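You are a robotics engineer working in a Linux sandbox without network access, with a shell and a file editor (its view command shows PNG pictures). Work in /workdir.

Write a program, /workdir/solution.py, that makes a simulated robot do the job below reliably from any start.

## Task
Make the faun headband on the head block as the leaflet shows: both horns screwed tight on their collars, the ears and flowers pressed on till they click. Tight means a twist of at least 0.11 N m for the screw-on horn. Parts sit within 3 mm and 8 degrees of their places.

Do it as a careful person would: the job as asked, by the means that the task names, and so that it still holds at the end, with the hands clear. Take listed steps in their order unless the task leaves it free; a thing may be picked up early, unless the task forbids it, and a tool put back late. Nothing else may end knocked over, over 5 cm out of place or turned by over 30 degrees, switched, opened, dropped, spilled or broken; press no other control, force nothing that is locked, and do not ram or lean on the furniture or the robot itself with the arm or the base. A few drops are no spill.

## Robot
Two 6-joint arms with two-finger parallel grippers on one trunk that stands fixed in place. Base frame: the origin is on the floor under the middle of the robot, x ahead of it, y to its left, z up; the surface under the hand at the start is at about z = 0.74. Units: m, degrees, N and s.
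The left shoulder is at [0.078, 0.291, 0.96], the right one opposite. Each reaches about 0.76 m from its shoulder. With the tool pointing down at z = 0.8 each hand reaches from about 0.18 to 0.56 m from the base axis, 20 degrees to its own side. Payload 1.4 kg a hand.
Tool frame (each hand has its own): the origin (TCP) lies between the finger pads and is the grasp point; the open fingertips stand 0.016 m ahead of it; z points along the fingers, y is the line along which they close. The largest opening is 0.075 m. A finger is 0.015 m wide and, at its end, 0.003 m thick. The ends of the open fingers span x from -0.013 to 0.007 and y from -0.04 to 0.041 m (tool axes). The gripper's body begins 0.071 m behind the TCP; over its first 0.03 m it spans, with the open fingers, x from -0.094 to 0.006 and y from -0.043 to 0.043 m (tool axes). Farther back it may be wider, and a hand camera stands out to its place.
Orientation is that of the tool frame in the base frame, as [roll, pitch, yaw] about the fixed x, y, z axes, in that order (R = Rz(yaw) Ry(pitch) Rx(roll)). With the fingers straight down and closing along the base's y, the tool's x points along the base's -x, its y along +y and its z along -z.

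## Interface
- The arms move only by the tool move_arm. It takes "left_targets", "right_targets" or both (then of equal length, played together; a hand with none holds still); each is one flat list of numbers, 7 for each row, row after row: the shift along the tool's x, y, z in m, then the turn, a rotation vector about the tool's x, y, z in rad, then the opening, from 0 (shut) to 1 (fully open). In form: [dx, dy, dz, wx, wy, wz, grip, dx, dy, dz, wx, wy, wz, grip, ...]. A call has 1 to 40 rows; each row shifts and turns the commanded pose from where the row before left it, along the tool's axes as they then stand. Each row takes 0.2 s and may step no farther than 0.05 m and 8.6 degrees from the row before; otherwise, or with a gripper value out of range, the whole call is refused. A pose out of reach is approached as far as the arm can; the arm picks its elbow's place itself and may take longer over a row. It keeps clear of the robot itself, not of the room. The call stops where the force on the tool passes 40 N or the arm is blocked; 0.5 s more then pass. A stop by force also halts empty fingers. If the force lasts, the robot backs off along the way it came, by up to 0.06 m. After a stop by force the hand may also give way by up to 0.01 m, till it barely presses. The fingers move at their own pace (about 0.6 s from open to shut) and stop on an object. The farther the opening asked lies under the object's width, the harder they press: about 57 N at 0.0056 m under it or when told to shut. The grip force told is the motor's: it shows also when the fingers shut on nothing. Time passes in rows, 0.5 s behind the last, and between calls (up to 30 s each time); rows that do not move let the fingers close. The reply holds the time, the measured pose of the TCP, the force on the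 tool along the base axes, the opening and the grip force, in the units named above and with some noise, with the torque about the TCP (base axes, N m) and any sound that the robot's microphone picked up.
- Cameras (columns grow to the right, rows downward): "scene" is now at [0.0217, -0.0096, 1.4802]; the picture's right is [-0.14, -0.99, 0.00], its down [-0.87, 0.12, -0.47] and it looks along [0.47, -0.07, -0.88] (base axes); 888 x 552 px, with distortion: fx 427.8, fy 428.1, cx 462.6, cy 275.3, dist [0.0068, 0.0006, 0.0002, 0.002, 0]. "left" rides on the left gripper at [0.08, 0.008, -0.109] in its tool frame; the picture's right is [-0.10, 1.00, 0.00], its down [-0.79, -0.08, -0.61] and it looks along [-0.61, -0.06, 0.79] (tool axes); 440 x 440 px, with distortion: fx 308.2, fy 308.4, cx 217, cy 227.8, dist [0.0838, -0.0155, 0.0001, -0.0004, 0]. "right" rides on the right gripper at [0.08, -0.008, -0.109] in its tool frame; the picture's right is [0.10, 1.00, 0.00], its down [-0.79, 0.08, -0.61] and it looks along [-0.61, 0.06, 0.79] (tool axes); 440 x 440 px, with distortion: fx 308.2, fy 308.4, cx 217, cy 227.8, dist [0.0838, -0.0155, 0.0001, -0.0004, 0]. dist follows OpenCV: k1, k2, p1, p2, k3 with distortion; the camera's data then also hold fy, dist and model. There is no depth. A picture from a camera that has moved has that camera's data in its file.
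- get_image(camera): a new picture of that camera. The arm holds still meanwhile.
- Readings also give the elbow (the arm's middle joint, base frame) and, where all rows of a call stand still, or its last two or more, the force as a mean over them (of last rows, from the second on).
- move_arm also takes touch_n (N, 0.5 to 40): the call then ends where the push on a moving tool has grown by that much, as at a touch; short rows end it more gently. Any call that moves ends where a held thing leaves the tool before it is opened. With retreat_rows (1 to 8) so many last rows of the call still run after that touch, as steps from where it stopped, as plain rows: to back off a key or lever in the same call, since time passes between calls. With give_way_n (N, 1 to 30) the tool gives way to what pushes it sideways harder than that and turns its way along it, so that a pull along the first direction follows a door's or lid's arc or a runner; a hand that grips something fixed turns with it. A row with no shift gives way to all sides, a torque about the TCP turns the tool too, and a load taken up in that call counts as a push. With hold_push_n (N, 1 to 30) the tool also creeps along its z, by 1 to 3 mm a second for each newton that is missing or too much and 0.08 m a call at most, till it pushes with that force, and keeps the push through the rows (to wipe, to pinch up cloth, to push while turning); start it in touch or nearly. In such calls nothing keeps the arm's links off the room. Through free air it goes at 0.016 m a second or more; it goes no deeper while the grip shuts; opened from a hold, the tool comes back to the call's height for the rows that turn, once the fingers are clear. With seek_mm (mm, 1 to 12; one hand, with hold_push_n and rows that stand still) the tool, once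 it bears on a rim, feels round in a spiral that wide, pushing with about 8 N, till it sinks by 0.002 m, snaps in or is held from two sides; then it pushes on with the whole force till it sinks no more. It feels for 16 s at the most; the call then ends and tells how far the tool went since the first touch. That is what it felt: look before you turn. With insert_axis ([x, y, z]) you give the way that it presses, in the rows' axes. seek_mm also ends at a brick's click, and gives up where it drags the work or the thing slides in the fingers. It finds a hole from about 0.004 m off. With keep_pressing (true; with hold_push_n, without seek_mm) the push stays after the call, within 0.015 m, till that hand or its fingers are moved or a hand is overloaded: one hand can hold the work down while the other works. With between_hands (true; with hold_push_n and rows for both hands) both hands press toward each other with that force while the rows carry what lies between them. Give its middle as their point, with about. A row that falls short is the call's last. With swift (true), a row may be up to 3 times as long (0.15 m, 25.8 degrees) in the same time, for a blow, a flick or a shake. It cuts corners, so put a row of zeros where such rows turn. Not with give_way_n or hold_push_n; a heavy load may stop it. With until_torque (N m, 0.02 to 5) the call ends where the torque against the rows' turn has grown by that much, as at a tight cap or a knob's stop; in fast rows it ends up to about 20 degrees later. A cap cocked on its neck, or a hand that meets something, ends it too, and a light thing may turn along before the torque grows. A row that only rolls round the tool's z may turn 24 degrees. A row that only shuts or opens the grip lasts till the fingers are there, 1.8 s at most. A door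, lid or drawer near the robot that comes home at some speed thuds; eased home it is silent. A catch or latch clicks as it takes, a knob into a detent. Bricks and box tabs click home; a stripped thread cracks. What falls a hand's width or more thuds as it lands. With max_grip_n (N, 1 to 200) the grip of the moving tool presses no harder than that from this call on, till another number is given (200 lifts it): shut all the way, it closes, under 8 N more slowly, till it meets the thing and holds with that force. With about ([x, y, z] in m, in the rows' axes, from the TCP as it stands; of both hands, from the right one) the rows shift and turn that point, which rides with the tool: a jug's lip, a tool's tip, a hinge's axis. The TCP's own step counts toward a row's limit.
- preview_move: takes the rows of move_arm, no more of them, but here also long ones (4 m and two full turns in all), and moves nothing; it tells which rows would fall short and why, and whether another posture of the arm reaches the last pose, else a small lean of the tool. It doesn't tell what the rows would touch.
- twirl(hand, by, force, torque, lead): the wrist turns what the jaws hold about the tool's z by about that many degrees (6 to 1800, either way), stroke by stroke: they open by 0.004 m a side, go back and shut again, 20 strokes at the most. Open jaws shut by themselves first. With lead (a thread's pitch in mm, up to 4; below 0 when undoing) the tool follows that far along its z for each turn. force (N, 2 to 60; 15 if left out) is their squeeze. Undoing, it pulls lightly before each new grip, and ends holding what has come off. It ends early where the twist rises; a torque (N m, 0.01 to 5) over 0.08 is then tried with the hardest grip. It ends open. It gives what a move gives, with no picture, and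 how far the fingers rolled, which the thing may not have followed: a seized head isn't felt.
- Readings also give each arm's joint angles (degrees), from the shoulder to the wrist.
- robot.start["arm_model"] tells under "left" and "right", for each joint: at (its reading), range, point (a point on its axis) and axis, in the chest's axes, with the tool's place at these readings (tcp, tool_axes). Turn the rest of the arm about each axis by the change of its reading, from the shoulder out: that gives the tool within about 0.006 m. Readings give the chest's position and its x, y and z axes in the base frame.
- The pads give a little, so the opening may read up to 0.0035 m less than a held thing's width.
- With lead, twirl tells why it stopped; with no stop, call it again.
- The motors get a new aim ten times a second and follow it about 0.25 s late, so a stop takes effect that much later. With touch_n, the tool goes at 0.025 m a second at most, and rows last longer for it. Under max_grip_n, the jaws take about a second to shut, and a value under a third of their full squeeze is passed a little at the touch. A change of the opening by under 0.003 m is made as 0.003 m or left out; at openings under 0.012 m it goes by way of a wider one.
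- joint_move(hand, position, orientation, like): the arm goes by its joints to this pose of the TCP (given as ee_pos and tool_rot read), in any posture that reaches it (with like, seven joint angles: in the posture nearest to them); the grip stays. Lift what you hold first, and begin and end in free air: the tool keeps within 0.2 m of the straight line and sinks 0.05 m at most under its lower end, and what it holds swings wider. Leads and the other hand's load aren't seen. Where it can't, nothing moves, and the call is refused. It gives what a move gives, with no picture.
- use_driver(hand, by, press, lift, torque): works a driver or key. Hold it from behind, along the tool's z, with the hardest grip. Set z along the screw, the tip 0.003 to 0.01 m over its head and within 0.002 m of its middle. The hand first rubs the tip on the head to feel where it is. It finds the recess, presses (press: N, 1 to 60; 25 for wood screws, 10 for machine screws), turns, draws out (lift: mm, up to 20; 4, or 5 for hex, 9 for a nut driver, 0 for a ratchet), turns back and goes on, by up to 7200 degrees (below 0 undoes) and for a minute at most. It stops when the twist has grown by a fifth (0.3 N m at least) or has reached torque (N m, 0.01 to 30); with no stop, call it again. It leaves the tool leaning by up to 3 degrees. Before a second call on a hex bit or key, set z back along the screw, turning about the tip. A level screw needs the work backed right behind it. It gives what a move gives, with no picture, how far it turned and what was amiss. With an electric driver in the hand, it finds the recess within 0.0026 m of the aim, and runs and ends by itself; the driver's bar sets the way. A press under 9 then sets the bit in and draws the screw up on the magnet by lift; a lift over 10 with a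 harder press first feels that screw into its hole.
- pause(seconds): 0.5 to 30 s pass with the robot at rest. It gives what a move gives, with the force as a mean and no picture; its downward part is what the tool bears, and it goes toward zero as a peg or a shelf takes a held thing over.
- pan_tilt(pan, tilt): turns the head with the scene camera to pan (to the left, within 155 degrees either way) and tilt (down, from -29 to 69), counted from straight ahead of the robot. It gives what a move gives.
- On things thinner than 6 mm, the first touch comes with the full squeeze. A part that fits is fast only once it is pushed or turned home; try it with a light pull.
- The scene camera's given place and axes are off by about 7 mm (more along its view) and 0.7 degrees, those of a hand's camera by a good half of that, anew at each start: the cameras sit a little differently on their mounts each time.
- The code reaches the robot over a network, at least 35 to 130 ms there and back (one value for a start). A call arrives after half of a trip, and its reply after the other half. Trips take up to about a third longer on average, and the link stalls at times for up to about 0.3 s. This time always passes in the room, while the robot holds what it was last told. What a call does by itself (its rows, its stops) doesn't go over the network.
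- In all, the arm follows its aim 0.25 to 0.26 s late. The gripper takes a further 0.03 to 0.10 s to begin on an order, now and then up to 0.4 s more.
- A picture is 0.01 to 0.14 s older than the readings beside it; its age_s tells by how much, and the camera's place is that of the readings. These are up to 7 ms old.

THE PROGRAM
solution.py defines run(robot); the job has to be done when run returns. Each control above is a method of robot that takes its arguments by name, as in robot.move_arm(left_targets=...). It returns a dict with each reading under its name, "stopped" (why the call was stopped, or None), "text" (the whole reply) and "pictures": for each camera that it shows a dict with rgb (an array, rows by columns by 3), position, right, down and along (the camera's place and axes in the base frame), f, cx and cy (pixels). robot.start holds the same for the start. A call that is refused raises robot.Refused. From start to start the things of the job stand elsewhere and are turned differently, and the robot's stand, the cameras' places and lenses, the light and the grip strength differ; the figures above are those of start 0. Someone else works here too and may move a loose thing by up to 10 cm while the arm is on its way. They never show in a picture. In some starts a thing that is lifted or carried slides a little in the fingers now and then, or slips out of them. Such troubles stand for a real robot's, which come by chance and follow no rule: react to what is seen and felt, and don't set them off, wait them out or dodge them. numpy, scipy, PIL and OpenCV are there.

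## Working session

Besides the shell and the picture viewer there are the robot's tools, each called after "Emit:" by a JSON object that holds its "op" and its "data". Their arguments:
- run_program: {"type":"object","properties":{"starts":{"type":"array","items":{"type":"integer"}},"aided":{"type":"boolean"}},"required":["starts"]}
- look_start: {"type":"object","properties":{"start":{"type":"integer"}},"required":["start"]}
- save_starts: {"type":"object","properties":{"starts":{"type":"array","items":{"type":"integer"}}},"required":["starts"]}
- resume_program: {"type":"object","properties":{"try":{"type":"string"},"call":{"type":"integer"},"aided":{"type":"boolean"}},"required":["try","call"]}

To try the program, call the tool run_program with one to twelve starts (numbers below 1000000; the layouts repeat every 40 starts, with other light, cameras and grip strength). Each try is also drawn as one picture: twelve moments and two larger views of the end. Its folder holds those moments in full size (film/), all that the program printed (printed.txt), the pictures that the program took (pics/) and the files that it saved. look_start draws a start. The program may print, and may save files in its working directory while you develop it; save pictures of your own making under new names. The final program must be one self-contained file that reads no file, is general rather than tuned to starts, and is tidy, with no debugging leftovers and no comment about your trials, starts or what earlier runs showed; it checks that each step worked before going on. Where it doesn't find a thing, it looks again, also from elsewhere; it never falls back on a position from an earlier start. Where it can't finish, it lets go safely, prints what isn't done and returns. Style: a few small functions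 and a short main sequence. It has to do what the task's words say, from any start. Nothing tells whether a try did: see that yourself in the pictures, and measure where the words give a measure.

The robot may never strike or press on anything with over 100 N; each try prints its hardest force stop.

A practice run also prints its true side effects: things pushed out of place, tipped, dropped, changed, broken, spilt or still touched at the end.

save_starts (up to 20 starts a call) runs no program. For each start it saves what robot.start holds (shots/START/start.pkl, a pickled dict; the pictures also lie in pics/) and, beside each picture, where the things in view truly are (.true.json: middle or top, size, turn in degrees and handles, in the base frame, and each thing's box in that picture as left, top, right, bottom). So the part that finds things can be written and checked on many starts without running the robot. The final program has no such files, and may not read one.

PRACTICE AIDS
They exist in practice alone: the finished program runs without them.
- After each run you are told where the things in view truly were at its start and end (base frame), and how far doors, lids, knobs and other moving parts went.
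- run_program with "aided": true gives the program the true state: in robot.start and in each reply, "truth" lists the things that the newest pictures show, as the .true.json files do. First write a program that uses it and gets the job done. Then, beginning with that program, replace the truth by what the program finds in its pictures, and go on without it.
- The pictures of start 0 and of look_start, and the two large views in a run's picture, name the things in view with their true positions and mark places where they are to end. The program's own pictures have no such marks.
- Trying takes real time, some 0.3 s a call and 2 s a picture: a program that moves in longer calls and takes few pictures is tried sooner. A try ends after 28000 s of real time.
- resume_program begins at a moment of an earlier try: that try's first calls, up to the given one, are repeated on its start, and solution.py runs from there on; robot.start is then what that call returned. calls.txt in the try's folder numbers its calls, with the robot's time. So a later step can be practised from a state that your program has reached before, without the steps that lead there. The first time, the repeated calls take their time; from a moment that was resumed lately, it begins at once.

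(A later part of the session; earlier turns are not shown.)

```bash
cd /workdir && cat src/05_belief.py src/06_vision.py src/06x_find.py
```

```text
# ---------------------------------------------------------------- what is known, and how well

class Belief:
    """One covariance over the errors of all frames."""

    def __init__(self):
        self.cov, self.frames = np.zeros((0, 0)), []

    def add(self, frame, doubt):
        self.frames.append(frame)
        self.cov = block_diag(self.cov, doubt)
        return slice(len(self.cov) - len(doubt), len(self.cov))

    def states(self):
        return [frame.state for frame in self.frames]

    def correct(self, states, step):
        for frame, state in zip(self.frames, states):
            frame.correct(state, step[frame.span])

    def gain(self, slope, weight):
        shared = self.cov @ slope.T
        return shared @ np.linalg.inv(np.eye(len(slope)) + weight @ slope @ shared)

    def narrow(self, slope, weight):
        self.cov = self.cov - self.gain(slope, weight) @ weight @ (slope @ self.cov)
        self.cov = (self.cov + self.cov.T) / 2

    def measure(self, slope, miss, sigma):
        """Takes in one number that is known by other means than a picture."""
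        weight = np.eye(1) / sigma ** 2
        self.correct(self.states(), self.gain(slope[None], weight) @ weight @ [miss])
        self.narrow(slope[None], weight)

    def restate(self, span, slope, doubt=0):
        """Replaces some errors by a mix of the present ones, plus new doubt."""
        self.cov[span] = slope @ self.cov
        self.cov[:, span] = self.cov @ slope.T
        self.cov[span, span] += doubt


class Frame:
    """An uncertain pose that rides on a parent frame."""

    def __init__(self, belief, parent, state, doubt, shape=None):
        self.belief, self.parent, self.state, self.shape = belief, parent, state, shape
        self.span = belief.add(self, doubt)

    @property
    def pose(self):
        return self.parent.pose @ self.state if self.parent else self.state

    @property
    def centre(self):
        return apply(self.pose, self.shape.centre)

    def correct(self, state, step):
        self.state = state @ from_twist(step)

    def slope(self):
        """The twist of this frame for each error in the belief."""
        own = np.eye(6, len(self.belief.cov), self.span.start)
        return own + adjoint(inverse(self.state)) @ self.parent.slope() if self.parent else own

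    def slope_from(self, other):
        return self.slope() - adjoint(inverse(self.pose) @ other.pose) @ other.slope()

    def ride_on(self, parent):
        self.belief.restate(self.span, self.slope_from(parent))
        self.parent, self.state = parent, inverse(parent.pose) @ self.pose

    def loosen(self, degrees, mm, about=None):
        """Allows for a move along the parent's axes, turning about the middle or a given point of this frame."""
        carry = adjoint(pose(self.state[:3, :3].T, self.shape.centre if about is None else about))
        self.belief.cov[self.span, self.span] += carry @ spread(degrees, mm) @ carry.T

    def put(self, parent, T, degrees, mm):
        """Forgets what was known of this frame and starts anew from a pose in the base frame."""
        self.parent, self.state = parent, inverse(parent.pose) @ T if parent else T
        self.belief.restate(self.span, np.zeros((6, len(self.belief.cov))))
        self.loosen(degrees, mm)


class Camera(Frame):
    def __init__(self, belief, parent, state, doubt, name):
        super().__init__(belief, parent, state, doubt)
        self.name, self.tint = name, np.zeros(3, np.float32)


# ---------------------------------------------------------------- seeing

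# Bits of edge. The rows tell how far each moves along its normal for a twist of the thing.
Outline = namedtuple('Outline', 'points pixels normals lengths colours rows')
Tripod = namedtuple('Tripod', 'pose tint')


def sample(image, at):
    flat = np.clip(at, -9, 9999).reshape(len(at), -1, 2).astype(np.float32)
    return cv2.remap(image, flat, None, cv2.INTER_LINEAR).reshape(at.shape[:-1] + image.shape[2:])


def tones_of(rgb):
    r, g, b = cv2.split(np.log(np.float32(rgb) + 8))
    return cv2.merge([(r + g + b) / 3, r - 1.4 * g + 0.4 * b, g - b])


def likeness(tones, colour):
    mean, scatter = np.float32(COLOURS[colour])
    return 1 / (1 + (((tones - mean) / scatter) ** 2).sum(-1) ** 2 / 50)


def camera_pose(picture):
    axes = Rotation.from_matrix(np.c_[picture['right'], picture['down'], picture['along']]).as_matrix()
    return pose(axes, 1000 * np.asarray(picture['position']))


class View:
    """One picture, freed of lens distortion. It holds as long as its camera does not move."""

    def __init__(self, picture, camera):
        self.camera, self.shares = camera, {}
        self.f, self.c = np.array([picture['f'], picture.get('fy', picture['f'])]), np.array([picture['cx'], picture['cy']])
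        self.size = np.array(picture['rgb'].shape[1::-1])
        K = np.r_[np.c_[np.diag(self.f), self.c], [Z]]
        at = cv2.initUndistortRectifyMap(K, np.array(picture.get('dist', np.zeros(5))), None, K, self.size, cv2.CV_32FC2)[0]
        self.rgb = cv2.remap(np.float32(picture['rgb']), at, None, cv2.INTER_CUBIC, borderMode=cv2.BORDER_REPLICATE).clip(0, 255)
        self.valid = np.float32(((at > 3) & (at < self.size - 4)).all(-1))
        self.tones = tones_of(cv2.GaussianBlur(self.rgb, (0, 0), 0.8))

    @property
    def eye(self):
        return self.camera.pose[:3, 3]

    def shows(self, thing):
        return (self.shares.get(thing) or 0) >= 0.5

    def project(self, points):
        """Pixel and depth of points."""
        seen = apply(inverse(self.camera.pose), points)
        return seen[..., :2] / np.maximum(seen[..., 2:], 1) * self.f + self.c, seen[..., 2]

    def rays(self, pixels):
        flat = (pixels - self.c) / self.f
        return np.insert(flat, 2, 1, axis=-1) @ self.camera.pose[:3, :3].T

    def at_height(self, pixels, z):
        rays = self.rays(pixels)
        return self.eye + rays * (z - self.eye[2]) / np.minimum(rays[..., 2:], -1e-3)

    def plane(self, z):
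        return self.at_height(np.dstack(np.meshgrid(*map(np.arange, self.size))), z)

    def blobs(self, colours, allowed, size, count):
        """The pixels around which these colours are densest and stand out from their surroundings."""
        ground = tones_of(cv2.medianBlur(np.uint8(self.rgb), 2 * int(min(2.5 * size, 100)) + 1))
        contrast = np.linalg.norm((self.tones - ground) / (0.3, 0.08, 0.16), axis=-1).clip(0, 1)
        like = np.max([likeness(self.tones - self.camera.tint, colour) for colour in colours], axis=0)
        density = cv2.GaussianBlur(np.float32(like * contrast * allowed), (0, 0), size / 3)
        for _ in range(count):
            _, peak, _, pixel = cv2.minMaxLoc(density)
            if peak > 0.1:
                cv2.circle(density, pixel, int(1.5 * size), 0, -1)
                yield np.array(pixel, float)

    def paint(self, solids, corner=(0, 0), size=None, scale=1.0):
        """A picture of colour numbers for (shape, pose) pairs; 0 is empty, 255 is 'none'."""
        image, patches = np.zeros((self.size if size is None else size)[::-1], np.uint8), []
        for shape, T in solids:
            pixels, depth = self.project(apply(T, shape.points))
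            pixels, first = np.int32((((pixels - corner + 0.5) * scale - 0.5) * 8).clip(-1e5, 1e5)), 0
            for colour, points in shape.pieces:
                span, first = slice(first, first + len(points)), first + len(points)
                if depth[span].min() > 5:
                    patches.append((depth[span].mean() + 1000 * (colour == 'board'), NUMBER.get(colour, 255), pixels[span]))
        for _, number, pixels in sorted(patches, key=lambda patch: -patch[0]):
            cv2.fillConvexPoly(image, cv2.convexHull(pixels), number, shift=3)
        return image

    def balance(self, solids):
        """Takes the camera's brightness and colour cast from the board."""
        board = self.tones[(self.paint(solids) == NUMBER['board']) & (self.valid > 0)]
        board = board[likeness((board - self.camera.tint + COLOURS['board'][0]) / 2, 'board') > 0.5]
        if len(board) > 3000:
            self.camera.tint = np.float32(np.median(board, axis=0) - COLOURS['board'][0])

    def match(self, shape, poses, shifts, hidden):
        """How well the colours of a shape meet the picture, for each pose moved by each shift."""
        centre = apply(poses[0], shape.centre)
        slides = self.project(centre + shifts)[0] - self.project(centre)[0]
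        pixels = self.project(apply(np.array(poses), shape.points))[0].reshape(-1, 2).clip(-20, self.size + 20)
        scale = min(1.0, max(60 / (np.ptp(pixels, axis=0).max() + 1), 0.35))
        corner, slack = pixels.min(0) - 5 / scale, min(int(abs(slides).max() * scale) + 1, 60)
        size = np.int32(np.ptp(pixels, axis=0) * scale) + 11
        grid = corner + (np.dstack(np.meshgrid(*map(np.arange, size + 2 * slack))) - slack + 0.5) / scale - 0.5
        tones, shown = sample(self.tones, grid) - self.camera.tint, sample(self.valid * ~hidden, grid)
        maps = {colour: (likeness(tones, colour) - 0.4) * shown for colour in set(shape.colours) - {'none'}}
        scores = []
        for T in poses:
            image = self.paint([(shape, T)], corner, size, scale)
            around = cv2.dilate(image, np.ones((9, 9))) * (cv2.dilate(image, np.ones((3, 3))) == 0)
            met, total = 0, 0
            for colour, like in maps.items():
                inside, outside = image == NUMBER[colour], around == NUMBER[colour]
                stamp = inside / (inside.sum() + 1) - outside / (outside.sum() + 0.2 * inside.sum() + 1)
                weight = (inside.sum() + 1e-6) ** 0.4
                met, total = met + cv2.matchTemplate(like, np.float32(weight * stamp), cv2.TM_CCORR), total + weight
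            scores.append(sample(met, slides * scale + slack) / total)
        return np.array(scores)

    def outline(self, shape, T, others):
        """The bits of edge that should show against another colour."""
        bits = shape.rim(apply(inverse(T), self.eye))
        points = apply(T, shape.middle[bits])
        pixels, depth = self.project(points)
        keep = (depth > 20) & (sample(self.valid, pixels) > 0.9)
        bits, points, pixels, depth = bits[keep], points[keep], pixels[keep], depth[keep]
        run = self.project(points + shape.run[bits] @ T[:3, :3].T)[0] - pixels
        inward = self.project(points + unit(apply(T, shape.centres[shape.piece[bits]]) - points))[0] - pixels
        normals = unit(run)[:, ::-1] * (1, -1)
        normals *= -np.sign((normals * inward).sum(1, keepdims=True))
        eye, rays = self.eye, self.rays(np.vstack([pixels - 1.2 * normals, pixels + 0.8 * normals, pixels + 2.5 * normals]))
        nearest, met = np.full(len(rays), np.inf), np.full(len(rays), '', 'U8')
        mine = np.zeros(len(rays), bool)
        for solid, place in [(shape, T), *others]:
            far, piece = solid.hit(apply(inverse(place), eye), rays @ place[:3, :3])
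            closer = far < nearest
            nearest[closer], met[closer], mine[closer] = far[closer], solid.colours[piece[closer]], place is T
        own, met = shape.colours[shape.piece[bits]], met.reshape(3, -1)
        alike = (met == own) | (mine.reshape(3, -1) & shape.blends)
        keep = (own != 'none') & alike[0] & ~alike[1:].any(0) & (nearest.reshape(3, -1)[2] > depth - 5)
        points, normals, relative = shape.middle[bits[keep]], normals[keep], inverse(self.camera.pose) @ T
        seen, across = apply(relative, points), normals * self.f
        slopes = np.c_[across, -(across * seen[:, :2]).sum(1) / seen[:, 2]] / seen[:, 2:] @ relative[:3, :3]
        return Outline(points, pixels[keep], normals, np.linalg.norm(run[keep], axis=1).clip(0, 6), own[keep],
                       np.c_[np.cross(points, slopes), slopes])

    def edges(self, outline, reach):
        """The offset of the likeliest edge along each normal, the trust in it, and the share of the outline that is met."""
        steps = np.arange(-int(2 * reach) - 6, int(2 * reach) + 7) / 2
        at = outline.pixels[:, None] + steps[:, None] * outline.normals[:, None]
        rgb = sample(self.rgb, at)
        change = 300 * np.linalg.norm(gaussian_filter1d(rgb, 1.4, axis=1, order=1), axis=2) / (rgb.mean(2).clip(0, 110) + 30)
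        tones, like = sample(self.tones, at) - self.camera.tint, np.zeros(change.shape)
        for colour in set(outline.colours):
            like[outline.colours == colour] = likeness(tones[outline.colours == colour], colour)
        here, before, after, steps = change[:, 6:-6], change[:, 5:-7], change[:, 7:-5], steps[6:-6]
        good = ((here >= before) & (here > after) & (here > 3)) * here / (here + 10) * sample(self.valid, at[:, 6:-6])
        good = good * (0.05 + like[:, 2:-10]) * (1.2 - like[:, 11:-1]) * np.exp(-0.85 * (steps / reach) ** 2)
        best = np.arange(len(good)), good.argmax(1)
        fine = (before - after)[best] / np.minimum((before + after - 2 * here)[best], -1e-6) / 4
        offsets, good = np.where(good[best] > 0, steps[best[1]] + fine, 0), good[best]
        share = np.average((good > 0.1) & (abs(offsets) < 1.2), weights=outline.lengths)
        return offsets, good * outline.lengths / (1 + (4 * offsets / reach) ** 2) / reach, share

    def pull(self, thing, others, start, sigmas):
        """Pulls a thing's outline onto the picture, looking for it within so many standard deviations."""
        belief, reach = thing.belief, None
        step = np.zeros(len(belief.cov))
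        while reach is None or reach > 1.5:
            outline, slope = self.outline(thing.shape, thing.pose, others), thing.slope_from(self.camera)
            rows, doubt = outline.rows, slope @ belief.cov @ slope.T
            if outline.lengths.sum() < 25:
                return None
            if reach is None:
                reach = min(sigmas * (1 + np.sqrt(((rows @ doubt) * rows).sum(1).mean())), 16 if sigmas < 4 else 90)
            if reach > 16:
                slides = lattice((reach, reach), 2)
                shifts = slides / self.f * self.project(thing.centre)[1] @ self.camera.pose[:3, :2].T
                offsets = outline.normals @ slides[self.match(thing.shape, [thing.pose], shifts, self.covered(others, thing.centre)).argmax()]
                trust, reach = outline.lengths / outline.lengths.sum(), 12
            else:
                offsets, trust, share = self.edges(outline, max(reach, 2.5))
                reach *= 0.75
            weight, drive = rows.T @ (rows * trust[:, None]), rows.T @ (trust * offsets)
            flaw = self.flaw(outline.points, inverse(self.camera.pose) @ thing.pose)
            damping = np.linalg.inv(np.eye(6) + weight @ flaw)
            weight = damping @ weight
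            step = belief.gain(slope, weight) @ (damping @ drive + weight @ slope @ step)
            belief.correct(start, step)
        surprise = (slope @ step) @ np.linalg.solve(doubt + flaw, slope @ step)
        return share - 0.04 * max(np.sqrt(surprise) - 3, 0), step, slope, weight

    def fit(self, thing, others, least=0.5):
        """Keeps the best fit if that share of the outline is met. Returns the share, or None if the thing is out of sight."""
        belief, start, best = thing.belief, thing.belief.states(), None
        for sigmas in (3, 7, 1.6):
            result = self.pull(thing, others, start, sigmas)
            belief.correct(start, np.zeros(len(belief.cov)))
            if result and (not best or result[0] > best[0] + 0.04):
                best = result
            if not best or best[0] > 0.75:
                break
        if best and best[0] >= least:
            belief.correct(start, best[1])
            belief.narrow(*best[2:])
        return best and best[0]

    def flaw(self, points, relative):
        """The doubt that stays in any fit, since models and edges are slightly off."""
        middle = points.mean(0)
        ray = apply(relative, middle) @ relative[:3, :3]
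        far, size = np.linalg.norm(ray), np.linalg.norm(points.std(0))
        blur = np.hypot(0.12, 0.2 * far / self.f[0])
        doubt = spread(np.degrees(blur / size), blur) + block_diag(np.zeros((3, 3)), np.outer(ray, ray) * (1.5 * blur / size) ** 2)
        return adjoint(shift(middle)) @ doubt @ adjoint(shift(middle)).T

    def covered(self, solids, at):
        """The pixels taken by solids, as far as they may lie in front of a point."""
        far = np.linalg.norm(at - self.eye)
        return self.paint([(shape, T) for shape, T in solids
                           if shape is not BOARD and np.linalg.norm(apply(T, shape.centre) - self.eye) < far]) > 0

    def keep(self, solids):
        """A copy that stays true when the camera and these solids move on."""
        kept = copy.copy(self)
        kept.camera, kept.solids = Tripod(self.camera.pose, self.camera.tint), solids
        return kept


# ---------------------------------------------------------------- finding loose things

Find = namedtuple('Find', 'score kind pose')
CONVINCING = 0.2


def footing(shape, T):
    """How high the lowest point of a thing is over the board or the table, and how a twist changes that."""
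    points = apply(T, shape.skin)
    heights = points[:, 2] + np.clip(3 * (abs(points[:, :2]) - BOARD_HALF + 3).max(1), 0, BOARD_THICK)
    return heights.min(), np.r_[np.cross(shape.skin[heights.argmin()], T[2, :3]), T[2, :3]]


def ground(board, at):
    """The point of the board or the table under a point."""
    x, y, _ = apply(inverse(board), at)
    return apply(board, (x, y, 0 if (np.abs((x, y)) < BOARD_HALF).all() else -BOARD_THICK))


def leads(view, board, kind):
    """Points of the table, short of the leaflet and the neighbouring kit, where a kind of part may lie."""
    height = board[2, 3] + (70 if kind.shape is BAND else 12)
    x, y, _ = np.moveaxis(apply(inverse(board), view.plane(height)), -1, 0)
    far_edge = np.select([abs(y) < 250, y < -470], [185, 30], 260) + 60 * (kind.shape is BAND)
    painted = view.paint(view.solids)
    free = cv2.erode(np.uint8((painted == 0) | (painted == NUMBER['board'])), np.ones((3, 3)))
    size = min(kind.shape.radius, 35) * view.f[0] / (1.2 * (view.eye[2] - board[2, 3]))
    pixels = view.blobs(set(kind.shape.colours) - {'steel'}, free & (abs(y) < 510) & (-260 < x) & (x < far_edge), size, 8)
    return [ground(board, view.at_height(pixel, height)) for pixel in pixels]


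def best(finds, count):
    return sorted(finds, key=lambda find: -find.score)[:count]


def guesses(views, kind, at, reach):
    """For each side that a part may lie on, the poses near a point in which its colours meet the views best."""
    shifts, finds = lattice((reach, reach, 3 * (len(views) > 1)), 1.5) * (1, 1, 3), []
    hidden = [view.covered(view.solids, at) for view in views]
    for down in kind.downs:
        poses = kind.lying(down, at)
        scores = np.mean([view.match(kind.shape, poses, shifts, mask) for view, mask in zip(views, hidden)], axis=0)
        finds += best([Find(row.max(), kind, shift(shifts[row.argmax()]) @ T) for row, T in zip(scores, poses)], 2)
    return finds


def refine(views, board, find):
    """Pulls the outline of a thing on the table onto all views at once, each of which may be slightly shifted."""
    shape, T, step = find.kind.shape, find.pose, np.zeros(6 + 3 * len(views))
    doubt = adjoint(shift(shape.centre)) @ spread(15, 6) @ adjoint(shift(shape.centre)).T
    stiffness = block_diag(np.linalg.inv(doubt), np.eye(3 * len(views)) / 2)
    for reach in min(shape.radius / 5, 8) * 0.8 ** np.arange(8):
        height, slope = footing(shape, inverse(board) @ T)
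        slope = np.r_[slope, 0 * step[6:]]
        weight, drive, shares = stiffness + np.outer(slope, slope), -stiffness @ step - slope * height, []
        places = [shift(aside) @ T for aside in step[6:].reshape(-1, 3)]
        for view, place, own in zip(views, places, np.eye(len(views))):
            outline = view.outline(shape, place, view.solids)
            if outline.lengths.sum() > 15:
                offsets, trust, share = view.edges(outline, max(reach * view.f[0] / np.linalg.norm(view.eye - T[:3, 3]), 2.5))
                rows = np.c_[outline.rows, np.kron(own, outline.rows[:, 3:] @ T[:3, :3].T)]
                weight, drive = weight + rows.T * trust @ rows, drive + rows.T @ (trust * offsets)
                shares.append(share)
        move = np.linalg.solve(weight, drive)
        step, T = step + move, T @ from_twist(move[:6])
    colours = [view.match(shape, [place], np.zeros((1, 3)), view.covered(view.solids, apply(T, shape.centre)))
               for view, place in zip(views, places)]
    DEV.parts=np.mean(colours),shares
    return Find((np.mean(colours) + 0.2) * min(shares, default=0), find.kind, T)
```

```bash
cd /workdir && cat src/03_kin.py src/07_arm.py src/08_parts.py src/09_space.py
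```

```text
# ---------------------------------------------------------------- kinematics

SHOULDER_OUT, UPPER_ARM, FOREARM, FOREARM_BEND, WRIST = 20.0, 264.0, 252.24, np.radians(13.76), 74.1
TOOL = np.array([44.0, 0, 166.2])
LIMITS = np.radians([(-120, 120), (-60, 118), (27, 170), (-88, 88), (-88, 88), (-118, 118)])


def spin(axis, radians):
    """Rotation matrices about base axis 0, 1 or 2."""
    i, j = (axis + 1) % 3, (axis + 2) % 3
    R = np.zeros(np.shape(radians) + (3, 3))
    R[..., axis, axis] = 1
    R[..., i, i] = R[..., j, j] = np.cos(radians)
    R[..., j, i], R[..., i, j] = np.sin(radians), -np.sin(radians)
    return R


def chain(base, q):
    """The tool's pose and a point and the axis of each joint, for one or many postures."""
    q = np.moveaxis(np.asarray(q, float), -1, 0)
    swing = spin(2, q[0])
    pitched = swing @ spin(1, q[1] + q[2] + q[3])
    R = pitched @ spin(0, q[4]) @ spin(2, q[5])
    shoulder = base + SHOULDER_OUT * swing[..., 0]
    elbow = shoulder + UPPER_ARM * (swing @ spin(1, q[1]))[..., 2]
    wrist = elbow + FOREARM * (swing @ spin(1, q[1] + q[2] - FOREARM_BEND))[..., 2]
    hub = wrist + WRIST * pitched[..., 2]
    T = np.zeros(R.shape[:-2] + (4, 4))
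    T[..., :3, :3], T[..., :3, 3], T[..., 3, 3] = R, hub + R @ TOOL, 1
    points = np.stack([base + 0 * hub, shoulder, elbow, wrist, hub, hub], -2)
    axes = np.stack([swing[..., 2], *[swing[..., 1]] * 3, pitched[..., 0], R[..., 2]], -2)
    return T, points, axes


def posture(base, T):
    """The joint angles for one or many tool poses."""
    R = T[..., :3, :3]
    x, y, z = np.moveaxis(T[..., :3, 3] - R @ TOOL - base, -1, 0)
    swing = np.arctan2(y, x)
    M = spin(2, -swing) @ R
    pitch = np.arctan2(M[..., 0, 2], M[..., 2, 2]) % (2 * np.pi)
    out, up = np.hypot(x, y) - SHOULDER_OUT - WRIST * np.sin(pitch), z - WRIST * np.cos(pitch)
    bend = np.arccos(np.clip((out ** 2 + up ** 2 - UPPER_ARM ** 2 - FOREARM ** 2) / (2 * UPPER_ARM * FOREARM), -1, 1))
    lift = np.arctan2(out, up) - np.arctan2(FOREARM * np.sin(bend), UPPER_ARM + FOREARM * np.cos(bend))
    elbow = bend + FOREARM_BEND
    return np.stack([swing, lift, elbow, pitch - lift - elbow, -np.arcsin(np.clip(M[..., 1, 2], -1, 1)),
                     np.arctan2(M[..., 1, 0], M[..., 1, 1])], -1)


def jacobian(base, q, at):
    """Turn and shift of the point `at`, in base axes, for each joint's radian."""
    _, points, axes = chain(base, q)
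    return np.vstack([axes.T, np.cross(axes, at - points).T])


def load(base, q):
    """The share of a typical full load that the arm's weight puts on each joint."""
    T, points, axes = chain(base, q)
    ends = np.concatenate([points[..., 2:, :], apply(T, (-30, 0, -80))[..., None, :]], -2)
    masses = np.array([1.25, 0.75, 0.3, 0.3, 0.7]) * (np.arange(5) >= np.arange(6)[:, None] - 1)
    lever = masses @ ends - masses.sum(1)[:, None] * points
    return (np.cross(Z, lever) * axes).sum(-1) / (1, 700, 600, 100, 40, 10)


# ---------------------------------------------------------------- one arm

FULL_OPENING, PAD = 75.0, np.array([0.5, 0, 7.0])
STIFFNESS = 1000 * np.array([68, 68, 68, 9, 9, 9.0])
# How far a joint lags its command: friction, friction under load, sag under load, constant.
LAG = np.radians([(0.42, 0.33, 0.3, 0.52, 0.55, 0.62), (0, 0.62, 0.62, 0.3, 0.3, 0), [0] * 6, [0] * 6]).T
# How far a joint may be off its reading: constant, two waves, flex under load, two kinds of play, local rest.
SKEW = np.radians(np.outer([2.2, 1.5, 1.5, 0.6, 0.2, 0.1, 0.13], np.ones(6)))
USUAL = np.radians([0, 35, 90, 30, 0, 0])
JOINT_SETS = np.array(list(itertools.product((0, 1), repeat=6)))


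class Arm(Frame):
    """An arm as a frame at its tool. Joint angles are true ones; only `read` and `aim` are the motors'."""

    def __init__(self, robot, belief, side):
        self.robot, self.name, self.sign = robot, side, 1 if side == 'left' else -1
        joints = robot.start['arm_model'][side]['point']
        self.base = 1000 * (np.r_[joints[0][:2], joints[1][2]] + robot.start['chest position'])
        super().__init__(belief, None, np.zeros(SKEW.shape), np.diag(SKEW.ravel() ** 2))
        self.other, self.heading, self.grip, self.heard = None, np.zeros(6), 1.0, ''
        self.lag_weight, self.lag_sum = np.tile(np.eye(4), (6, 1, 1)), LAG.copy()
        self.read = self.angles(robot.start)
        self.take_readings(robot.start)
        self.aim, self.aim_known = chain(self.base, self.read)[0], False
        self.camera = Camera(belief, self, inverse(self.aim) @ camera_pose(robot.start['pictures'][side]), spread(0.3, 3), side)

    def angles(self, reply):
        """The joint readings, refined by the finer reading of the tool's position."""
        flip = -self.sign
        q = np.radians(np.delete(reply[self.name + '_joint angles'], 2) - (0, 0, 0, 0, 90, 0)) * (flip, 1, 1, 1, flip, flip)
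        at = chain(self.base, q)[0][:3, 3]
        J = jacobian(self.base, q, at)[3:]
        return q + J.T @ np.linalg.solve(J @ J.T + 150 ** 2 * np.eye(3), 1000 * np.array(reply[self.name + '_ee_pos']) - at)

    def take_readings(self, reply):
        before, self.read = self.read, self.angles(reply)
        travel = np.degrees(self.read - before)
        self.heading = np.clip(self.heading + travel * 8, -1, 1)
        self.opening = 1000 * max(reply[self.name + '_width'], 0)
        self.twist = reply[self.name + '_wrist_torque'][2]
        self.shape = hand_shape(round(self.opening * 4) / 4)
        kept = np.ones(SKEW.shape)
        kept[-1] = np.exp(-np.linalg.norm(travel) / 25)
        self.state = self.state * kept
        slope = np.eye(kept.size, len(self.belief.cov), self.span.start) * kept.reshape(-1, 1)
        self.belief.restate(self.span, slope, np.diag((SKEW ** 2 * (1 - kept ** 2)).ravel()))
        self.terms = self.skew_terms(self.read, self.heading)
        self.correct(self.state, np.zeros(SKEW.size))

    def skew_terms(self, read, heading):
        loads, away = load(self.base, read), read - USUAL
        borne = np.tanh(loads / 0.1)
        return np.array([np.ones(6), np.sin(away), np.cos(away) - 1, loads, borne, heading * (1 - abs(borne)), np.ones(6)])

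    def correct(self, state, step):
        self.state = state + step.reshape(SKEW.shape)
        self.q = self.read + (self.state * self.terms).sum(0)
        self.tool, self.joints, _ = chain(self.base, self.q)

    @property
    def pose(self):
        return self.tool

    @property
    def clicked(self):
        return 'snap' in self.heard or 'click' in self.heard

    def slope(self):
        J = np.kron(np.eye(2), self.tool[:3, :3].T) @ jacobian(self.base, self.q, self.tool[:3, 3])
        slope = np.zeros((6, len(self.belief.cov)))
        slope[:, self.span] = (J[:, None] * self.terms).reshape(6, -1)
        return slope

    def links(self, q):
        across, joints = spin(2, q[0])[:, 1], chain(self.base, q)[1]
        return [(shape, pose(np.c_[np.cross(across, unit(b - a)), across, unit(b - a)], a))
                for shape, a, b in zip(LINKS, joints[1:], joints[2:])]

    def solids(self, postures):
        return [solid for q in postures for solid in [(self.shape, chain(self.base, q)[0]), *self.links(q)]]

    def lag_terms(self, read, heading):
        loads = load(self.base, read)
        return np.array([heading, heading * abs(loads), loads, np.ones(6)]).T

    def command(self, q, heading=np.zeros(6), effort=0):
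        """The aim that takes joints which move in these directions to q, and has them exert these torques there."""
        read = q
        for _ in range(3):
            read = q - (self.state * self.skew_terms(read, np.where(heading, heading, self.heading))).sum(0)
        lag = np.linalg.solve(self.lag_weight, self.lag_sum[..., None])[..., 0]
        return read + (lag * self.lag_terms(read, heading)).sum(1) + effort / STIFFNESS

    def effort(self, q, point, force):
        """The joint torques for a force at a point of the tool."""
        return jacobian(self.base, q, apply(chain(self.base, q)[0], point))[3:].T @ force

    def call(self, control, **arguments):
        reply = control(**arguments)
        self.heard += ' '.join(line for line in reply['text'].lower().splitlines() if line.startswith('heard'))
        for arm in (self, self.other):
            arm.take_readings(reply)
        return reply

    def take_aim(self):
        """Makes the commanded pose known again, by commanding the present one."""
        self.aim = chain(self.base, self.read)[0]
        self.aim_known = False
        with suppress(self.robot.Refused):
            self.call(self.robot.joint_move, hand=self.name, position=(self.aim[:3, 3] / 1000).tolist(),
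                      orientation=Rotation.from_matrix(self.aim[:3, :3]).as_euler('xyz', degrees=True).tolist())
            self.aim_known = True

    def send(self, aims, **options):
        rows = []
        for aim in aims:
            last = posture(self.base, self.aim)
            jump = to_twist(inverse(self.aim) @ chain(self.base, aim)[0])
            count = int(max(np.linalg.norm(jump[:3]) / 0.14, np.linalg.norm(jump[3:]) / 45)) + 1
            for T in chain(self.base, np.linspace(last, aim, count + 1)[1:])[0]:
                step, self.aim = to_twist(inverse(self.aim) @ T), T
                rows.append([*step[3:] / 1000, *step[:3], self.grip])
        for k in range(0, len(rows), 40):
            reply = self.call(self.robot.move_arm, **{self.name + '_targets': np.ravel(rows[k:k + 40]).tolist()}, **options)
            if reply['stopped']:
                self.take_aim()
                raise Trouble(f"the {self.name} arm was stopped: {reply['stopped']}")
            if 'out of reach' in reply['text']:
                return self.take_aim()

    def follow(self, path, pace=1.0, force=np.zeros(3), **options):
        """Moves through these postures with soft start and stop, leading each joint by its friction."""
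        path = np.vstack([self.q, path])
        tools = chain(self.base, path)[0]
        jumps = [to_twist(inverse(a) @ b) for a, b in zip(tools, tools[1:])]
        done = np.cumsum([0] + [max(np.linalg.norm(j[:3]) / 0.12, np.linalg.norm(j[3:]) / 35, 1e-6) / pace for j in jumps])
        speed = np.convolve(np.ones(int(done[-1]) + 1), np.ones(3))
        marks = np.r_[0, np.cumsum(speed)] * done[-1] / speed.sum()
        steps = np.array([np.interp(marks, done, joint) for joint in path.T]).T
        headings = np.tanh(np.degrees(np.diff(steps, axis=0)) / 0.03)
        aims = [self.command(q, heading, self.effort(q, PAD, force)) for q, heading in zip(steps[1:], headings)]
        self.send([*aims, aims[-1], self.command(path[-1])], **options)
        moved = (abs(headings[-1]) > 0.95) & (np.degrees(abs(path[-1] - path[0])) > 1.5) & (not force.any())
        terms = self.lag_terms(self.read, headings[-1]) * moved[:, None]
        self.lag_weight += terms[:, :, None] * terms[:, None]
        self.lag_sum += terms * np.clip(aims[-1] - self.read, -0.035, 0.035)[:, None]

    def line(self, target, pace=0.3, **options):
        """Moves the tool straight to a pose."""
        way = to_twist(inverse(self.pose) @ target)
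        path = posture(self.base, np.array([self.pose @ from_twist(way * share) for share in np.linspace(0.2, 1, 5)]))
        if self.slack(path).min() < -8:
            raise Trouble(f'the {self.name} arm cannot reach that far')
        self.follow(path, pace, **options)

    def slack(self, q):
        """Degrees left to the nearest joint limit; below zero the posture is out of reach."""
        read = q - self.state[0] - self.state[1] * np.sin(q - USUAL)
        return np.degrees(np.minimum(read - LIMITS[:, 0], LIMITS[:, 1] - read).min(-1))

    def settle(self, target, point=(0, 0, 0), mm=(0.6, 0.6, 1.2), degrees=1.2, tries=10):
        """Nudges as few joints as possible against their friction till a point of the tool is in its place."""
        scale, extra = 1 / np.sqrt(np.diag(spread(degrees, mm))), np.zeros((3, 6))
        for _ in range(tries):
            at = apply(self.pose, point)
            miss = scale * np.r_[to_twist(target @ inverse(self.pose))[:3], apply(target, point) - at]
            if abs(miss).max() < 1:
                return True
            J = scale[:, None] * jacobian(self.base, self.q, at) * JOINT_SETS[:, None]
            moves = np.linalg.solve(J.mT @ J + 300 * np.eye(6), J.mT @ miss[:, None])
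            left = (((J @ moves)[..., 0] - miss) ** 2).sum(1) + (J ** 2).sum((1, 2)) * np.radians(0.1) ** 2
            move, before = moves[1:][left[1:].argmin(), :, 0], self.q
            heading = np.sign(move).astype(int)
            push = self.command(before + move, heading) + heading * extra[heading, range(6)]
            self.send([push] * 3 + [self.command(before + move)])
            short = (move - (self.q - before)) * heading
            extra[heading, range(6)] += np.where(short > 0.7 * abs(move), np.radians(0.2), 0.3 * short)
        return False

    def push(self, point, force, rows=6):
        """Builds up a force at a point of the tool through the joints' springs, holds it and lets go again."""
        effort, q = self.effort(self.q, point, force), self.q
        self.send([self.command(q, effort=effort * share) for share in [*np.linspace(0, 1, rows + 1)[1:], 1]])
        q = np.linspace(q, self.q - 0.12 * effort / STIFFNESS, 4)
        self.send([self.command(q[k], effort=effort * (3 - k) / 3) for k in (1, 2, 3)])

    def fingers(self, opening, force=40):
        before, self.grip = self.grip, float(np.clip(opening / FULL_OPENING, 0, 1))
        if self.grip != before:
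            self.call(self.robot.move_arm, **{self.name + '_targets': [0.0] * 6 + [self.grip]}, max_grip_n=force)


# ---------------------------------------------------------------- the parts and how they may be held

LIFT, BACK, SPARE = 25, 30, 11
NEVER = np.inf
Grasps = namedtuple('Grasps', 'tools widths risks fitting')


def pinches(at, closings, width, risk=0.0, fitting=0.0):
    """Tool poses in a part's frame that pinch it at a point, coming from all sides, with the cost of using them."""
    found = []
    for y in unit(closings):
        z = unit(np.cross(y, np.cross(y, Z if abs(y[2]) < 0.99 else X)))
        for degrees in range(0, 360, 15):
            T = pose(np.c_[np.cross(y, z), y, z], at) @ turn(Y, degrees) @ shift(-PAD)
            found.append((T, width, risk, fitting))
    return found


def touches(at):
    """Tool poses that rest the lowest corner of the shut fingertips on a point."""
    tips = box((-4.9, -2.4, 12.6), (7.1, 2.4, 12.6))
    for yaw, tilt, roll in itertools.product(range(0, 360, 15), (15, 30, 45, 55), range(-90, 91, 30)):
        T = downward(yaw, tilt, roll)
        corners = apply(T, tips)
        yield shift(at - corners[corners[:, 2] < corners[:, 2].min() + 0.5].mean(0)) @ T, 0, tilt / 10, 0


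def all_round(step):
    return spin(2, np.radians(range(0, 360, step)))[..., 0]


class Kind:
    """What parts of one sort share. `downs` are the directions that may face the table, the usual ones first."""

    def __init__(self, shape, downs, grasps, turns=False, squeeze=30, steady=1, proud=0.0, top=None):
        self.shape, self.downs, self.steady, self.blunders = shape, unit(downs), steady, []
        self.turns, self.squeeze, self.proud, self.top = turns, squeeze, proud, top
        self.grasps = self.unhindered(grasps)

    def unhindered(self, grasps):
        """The grasps in whose way the part itself does not stand."""
        grasps, tree = Grasps(*map(np.array, zip(*grasps))), cKDTree(self.shape.skin)
        for back, spare, least in ((0, 3, -1), (15, SPARE, 1.5), (BACK, SPARE, 1.5)):
            balls = apply(grasps.tools, hand_balls(grasps.widths + spare * (grasps.widths > 0)) - back * Z)
            free = (tree.query(balls, distance_upper_bound=50)[0] - HAND_BALLS[:, 3]).min(1) > least
            grasps = Grasps(*(column[free] for column in grasps))
        return grasps

    @cached_property
    def crowding(self):
        """For each two grasps, the cost of two hands using them at once."""
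        balls, radii = np.float32(apply(self.grasps.tools, hand_balls(self.grasps.widths + SPARE / 2))), np.float32(HAND_BALLS[:, 3])
        at, along = apply(self.grasps.tools, PAD), self.grasps.tools[:, :3, 2]
        gaps, squares = np.zeros((len(balls), len(balls))), (balls ** 2).sum(-1)
        for k, own in enumerate(balls):
            apart = np.flatnonzero((along[:k] @ along[k] < 0.1) & (np.linalg.norm(at[:k] - at[k], axis=1) > 8))
            far = np.sqrt((squares[apart, :, None] + squares[k] - 2 * balls[apart] @ own.T).clip(0))
            gaps[k, apart] = gaps[apart, k] = ((far - radii).min(2) - radii).min(1)
        return np.where(gaps > 2, 16 / gaps.clip(2), NEVER)

    def resembles(self, other):
        return self.top == other.top if self.top else self is other

    def blunders_near(self, T):
        """How often a closer look has shown no such part at this place."""
        return sum(np.linalg.norm(apply(T, self.shape.centre) - at) < 15 for at in self.blunders)

    def lying(self, down, at, step=15):
        """Poses in which the part rests with its middle over a point of a surface."""
        T = pose(Rotation.align_vectors([-Z], [down])[0].as_matrix()) @ shift(-self.shape.centre)
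        T = shift(-Z * apply(T, self.shape.points)[:, 2].min()) @ T
        yaws = [0] if self.turns and abs(down[2]) > 0.99 else range(0, 360, step)
        return [shift(at) @ turn(Z, yaw) @ T for yaw in yaws]


def tilted(*degrees):
    return [(np.sin(a), 0, -np.cos(a)) for a in np.radians(degrees)]


def band_kind():
    grasps = [g for at in (STUD, STUD * MIRROR) for g in pinches(at + 10 * Z, all_round(20), 6)]
    return Kind(BAND, tilted(0, 90, -68), grasps, squeeze=57)


def horn_kind():
    waist = all_round(30) @ spin(1, np.radians(22)).T
    grasps = pinches(14 * Z, all_round(15), 32) + pinches((6.5, 0, 40), waist, 23, 3, NEVER)
    return Kind(HORN, all_round(45) + 0.18 * Z, grasps, proud=THREAD)


def ear_kind(side):
    middle, across = apply(LEAF, 25 * Z) * (1, side, 1), LEAF[:3, 1] * (1, side, 1)
    grasps = pinches(11 * Z, [X, -X], 17) + pinches(middle, [X, -X], 11, 1, 4)
    for high in (0, 2 * X, -2 * X, 4 * X, -4 * X):
        risk = np.linalg.norm(high) ** 2 / 5
        grasps += pinches(high + middle, [across, -across], 37, risk, 4)
        grasps += pinches(high + 11 * Z - side * 1.5 * Y, [Z, -Z], 22, risk / 2, NEVER)
    return Kind(ear_shape(side), [-X, X], grasps, steady=2, proud=4.5, top=22.1)


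def flower_kind(colour, bloom, heart=None):
    grasps = pinches(19 * Z, all_round(15), 27) + pinches(4 * Z, all_round(30), 13, 1, NEVER)
    return Kind(flower_shape(bloom, colour, heart), tilted(0, 63, 90, 137, 180), grasps, turns=True, proud=4.7, top=bloom[-1][1])


class Part(Frame):
    """A part, and its seat in the frame of what it is fitted to. `stem` is the height of the pin that it goes on."""

    def __init__(self, host, name, kind, seat, stem):
        super().__init__(host.belief, None, np.eye(4), spread(0, 0), kind.shape)
        self.host, self.name, self.kind, self.seat, self.stem = host, name, kind, shift(seat), stem
        self.misses = np.zeros((2, len(kind.grasps.tools)))
        self.found = self.fast = self.done = False
        self.grasp = None

    @property
    def offset(self):
        return inverse(self.host.pose @ self.seat) @ self.pose

    @property
    def on_pin(self):
        offset = self.offset
        return np.linalg.norm(offset[:2, 3]) < 2.5 and offset[2, 3] < self.kind.proud + 2 and angle(offset[:3, 2], Z) < 8

    def overlaps(self, shape, T):
        gaps = apply(self.pose, self.shape.centres)[:, None] - apply(T, shape.centres)
        return np.linalg.norm(gaps, axis=-1).min() < 11

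    def slide(self, times=1):
        """Allows for the part having slid between the fingers."""
        self.loosen(times * np.array([2, 6, 2]), times * np.array([2, 0.5, 2]), apply(inverse(self.state), PAD))


def leaflet(head):
    """The parts in the order of the leaflet."""
    rim = [g for risk, z in enumerate((7.5, 9, 10.5)) for g in pinches(z * Z, all_round(15), 40, risk ** 2)]
    collar, horn = Kind(COLLAR, tilted(0, 180), rim, turns=True), horn_kind()
    pink, daisy = flower_kind('pink', ROSE), flower_kind('white', DAISY, 'gold')
    band, steps = Part(head, 'headband', band_kind(), REST * Z, 30), []
    for name, kinds, seat, stem in [('collar', [collar] * 2, STUD, 18.8), ('horn', [horn] * 2, STUD + COLLAR_THICK * Z, 9.4),
                                    ('ear', [ear_kind(1), ear_kind(-1)], EAR_PEG, 11),
                                    ('pink rose', [pink] * 2, VINE[2], 8.2), ('daisy', [daisy] * 2, VINE[1], 8.2)]:
        steps += [('left ' + name, kinds[0], seat, stem), ('right ' + name, kinds[1], seat * MIRROR, stem)]
    steps += [('sunflower', flower_kind('yellow', DAISY, 'root'), CROWN, 8.2),
              ('red rose', flower_kind('red', ROSE), VINE[0], 8.2)]
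    return [band] + [Part(band, *step) for step in steps]


# ---------------------------------------------------------------- keeping clear

def finger_balls():
    """Balls that fill the finger on the tool's +y side: centre, radius and the side that it opens to."""
    for z, pitch in ((11, 4), (7, 4), (3, 5), (-2, 5), (-8, 6), (-15, 8), (-24, 10), (-35, 14), (-49, 18), (-65, 20)):
        far, inner, outer = (np.interp(z, FINGER[:, 0], column) for column in FINGER.T[1:])
        half = (outer - inner) / 2
        for x in np.linspace(far + half * 0.6, 7 - half * 0.6, int((7 - far - half) / pitch) + 2):
            yield x, inner + half, z, half * 1.2 + 0.2, 1


HAND_BALLS = np.array([*finger_balls(), *(np.array([*finger_balls()]) * (1, -1, 1, 1, -1)),
                       *[(x, y, -77, 24, 0) for x in (-78, -44, -8) for y in (-32, 0, 32)],
                       (-44, 0, -110, 42, 0), (-44, 0, -145, 46, 0), (-44, 0, -180, 48, 0),
                       (15, 0, -120, 20, 0), (48, 0, -120, 20, 0), (86, 0, -120, 30, 0)])


def hand_balls(opening):
    return HAND_BALLS[:, :3] + np.multiply.outer(opening, HAND_BALLS[:, 4:] * Y / 2)


def downward(yaw, tilt, roll=0):
    """The tool pointing down, tilted forward, turned about the vertical, and rolled about the fingers."""
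    return turn(Z, yaw) @ turn(Y, 180 - tilt) @ turn(Z, roll)


class Space:
    """Tells how far an arm and what it carries stay from the table, the things on it and what stands around it."""

    def __init__(self, board, solids):
        self.to_board = inverse(board)
        self.tree = cKDTree(np.vstack([apply(T, (PEGS if shape is BOARD else shape).skin) for shape, T in solids]))

    def gap(self, centres, radii, enough, skim):
        x, y, z = np.moveaxis(apply(self.to_board, centres), -1, 0)
        off_board = np.maximum(abs(x) - BOARD_HALF[0], abs(y) - BOARD_HALF[1])
        table = np.minimum(z + BOARD_THICK, np.hypot(z.clip(0), off_board.clip(0))) - radii
        table = table * np.where(radii < 5, skim, 1)
        leaflet_ = np.maximum.reduce([190 + 0.4 * z - x, abs(y) - 270, z - 280])
        neighbours = np.maximum.reduce([np.hypot((490 + y).clip(0), (40 - x).clip(0)), z - 125])
        mast = np.linalg.norm(centres[..., :2], axis=-1) - 70
        stand = np.linalg.norm((centres - STAND.points.max(0))[..., ::2].clip(0), axis=-1) - 3
        gaps = np.minimum(table, np.minimum.reduce([leaflet_, neighbours, mast, stand]) - radii).min(-1).clip(None, enough)
        open_ = gaps > -3
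        for low, high in ((-9, 5), (5, 25), (25, 60)):
            some = (radii > low) & (radii <= high)
            if some.any() and open_.any():
                far = self.tree.query(centres[open_][:, some], distance_upper_bound=radii[some].max() + enough)[0]
                gaps[open_] = np.minimum(gaps[open_], (far - radii[some]).min(-1))
                open_ = gaps > -3
        return gaps

    def clearance(self, arm, q, opening, carried=np.zeros((0, 3)), enough=8.0, skim=1):
        """For each posture the least gap, up to `enough`. The fingertips' gap to the table counts `skim` times."""
        tools, joints, _ = chain(arm.base, q)
        limbs = [joints[:, k] + (joints[:, k + 1] - joints[:, k]) * share for k, share in
                 ((1, 0.5), (1, 0.75), (2, 0), (2, 0.25), (2, 0.5), (2, 0.75), (3, 0), (3, 0.6))]
        centres = np.concatenate([apply(tools, hand_balls(opening)), np.stack(limbs, 1), apply(tools, carried)], 1)
        return self.gap(centres, np.r_[HAND_BALLS[:, 3], [50] * len(limbs), [0] * len(carried)], enough, skim)

    def route(self, arm, goal, carried):
        """Postures that lead to the goal: straight if that is clear, else over points drawn higher and higher up."""
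        dice, ends = np.random.default_rng(0), np.array([arm.q, goal])
        slack = self.clearance(arm, ends, arm.opening, carried, 25)
        for care, boldness in itertools.product((1, 0.3, 0), np.linspace(0, 1, 100) ** 0.7):
            middle = ends + (ends[::-1] - ends) * dice.uniform(0, 0.4, (2, 1)) * dice.integers(2)
            middle += np.radians(boldness * dice.normal((0, -28, 0, 0, 0, 0), (12, 10, 18, 18, 12, 12), (2, 6)))
            corners = np.vstack([ends[0], middle.clip(LIMITS[:, 0] + 0.12, LIMITS[:, 1] - 0.12), ends[1]])
            path = np.vstack([np.linspace(a, b, int(np.degrees(abs(b - a)) @ (4, 4, 3, 2, 2, 1) / 12) + 2)[1:]
                              for a, b in zip(corners, corners[1:])])
            tips = apply(chain(arm.base, np.vstack([ends, path]))[0], HAND_BALLS[[0, -1, -4], :3])
            from_ends = np.linalg.norm(tips[2:, None] - tips[:2], axis=-1).min(-1)
            wanted = np.minimum((slack - 1.5 + 0.15 * care * from_ends).min(1), 6 + 16 * care)
            if (self.clearance(arm, path, arm.opening, carried, 25) >= wanted).all():
                return path
        raise Trouble(f'the {arm.name} arm finds no clear way')
```

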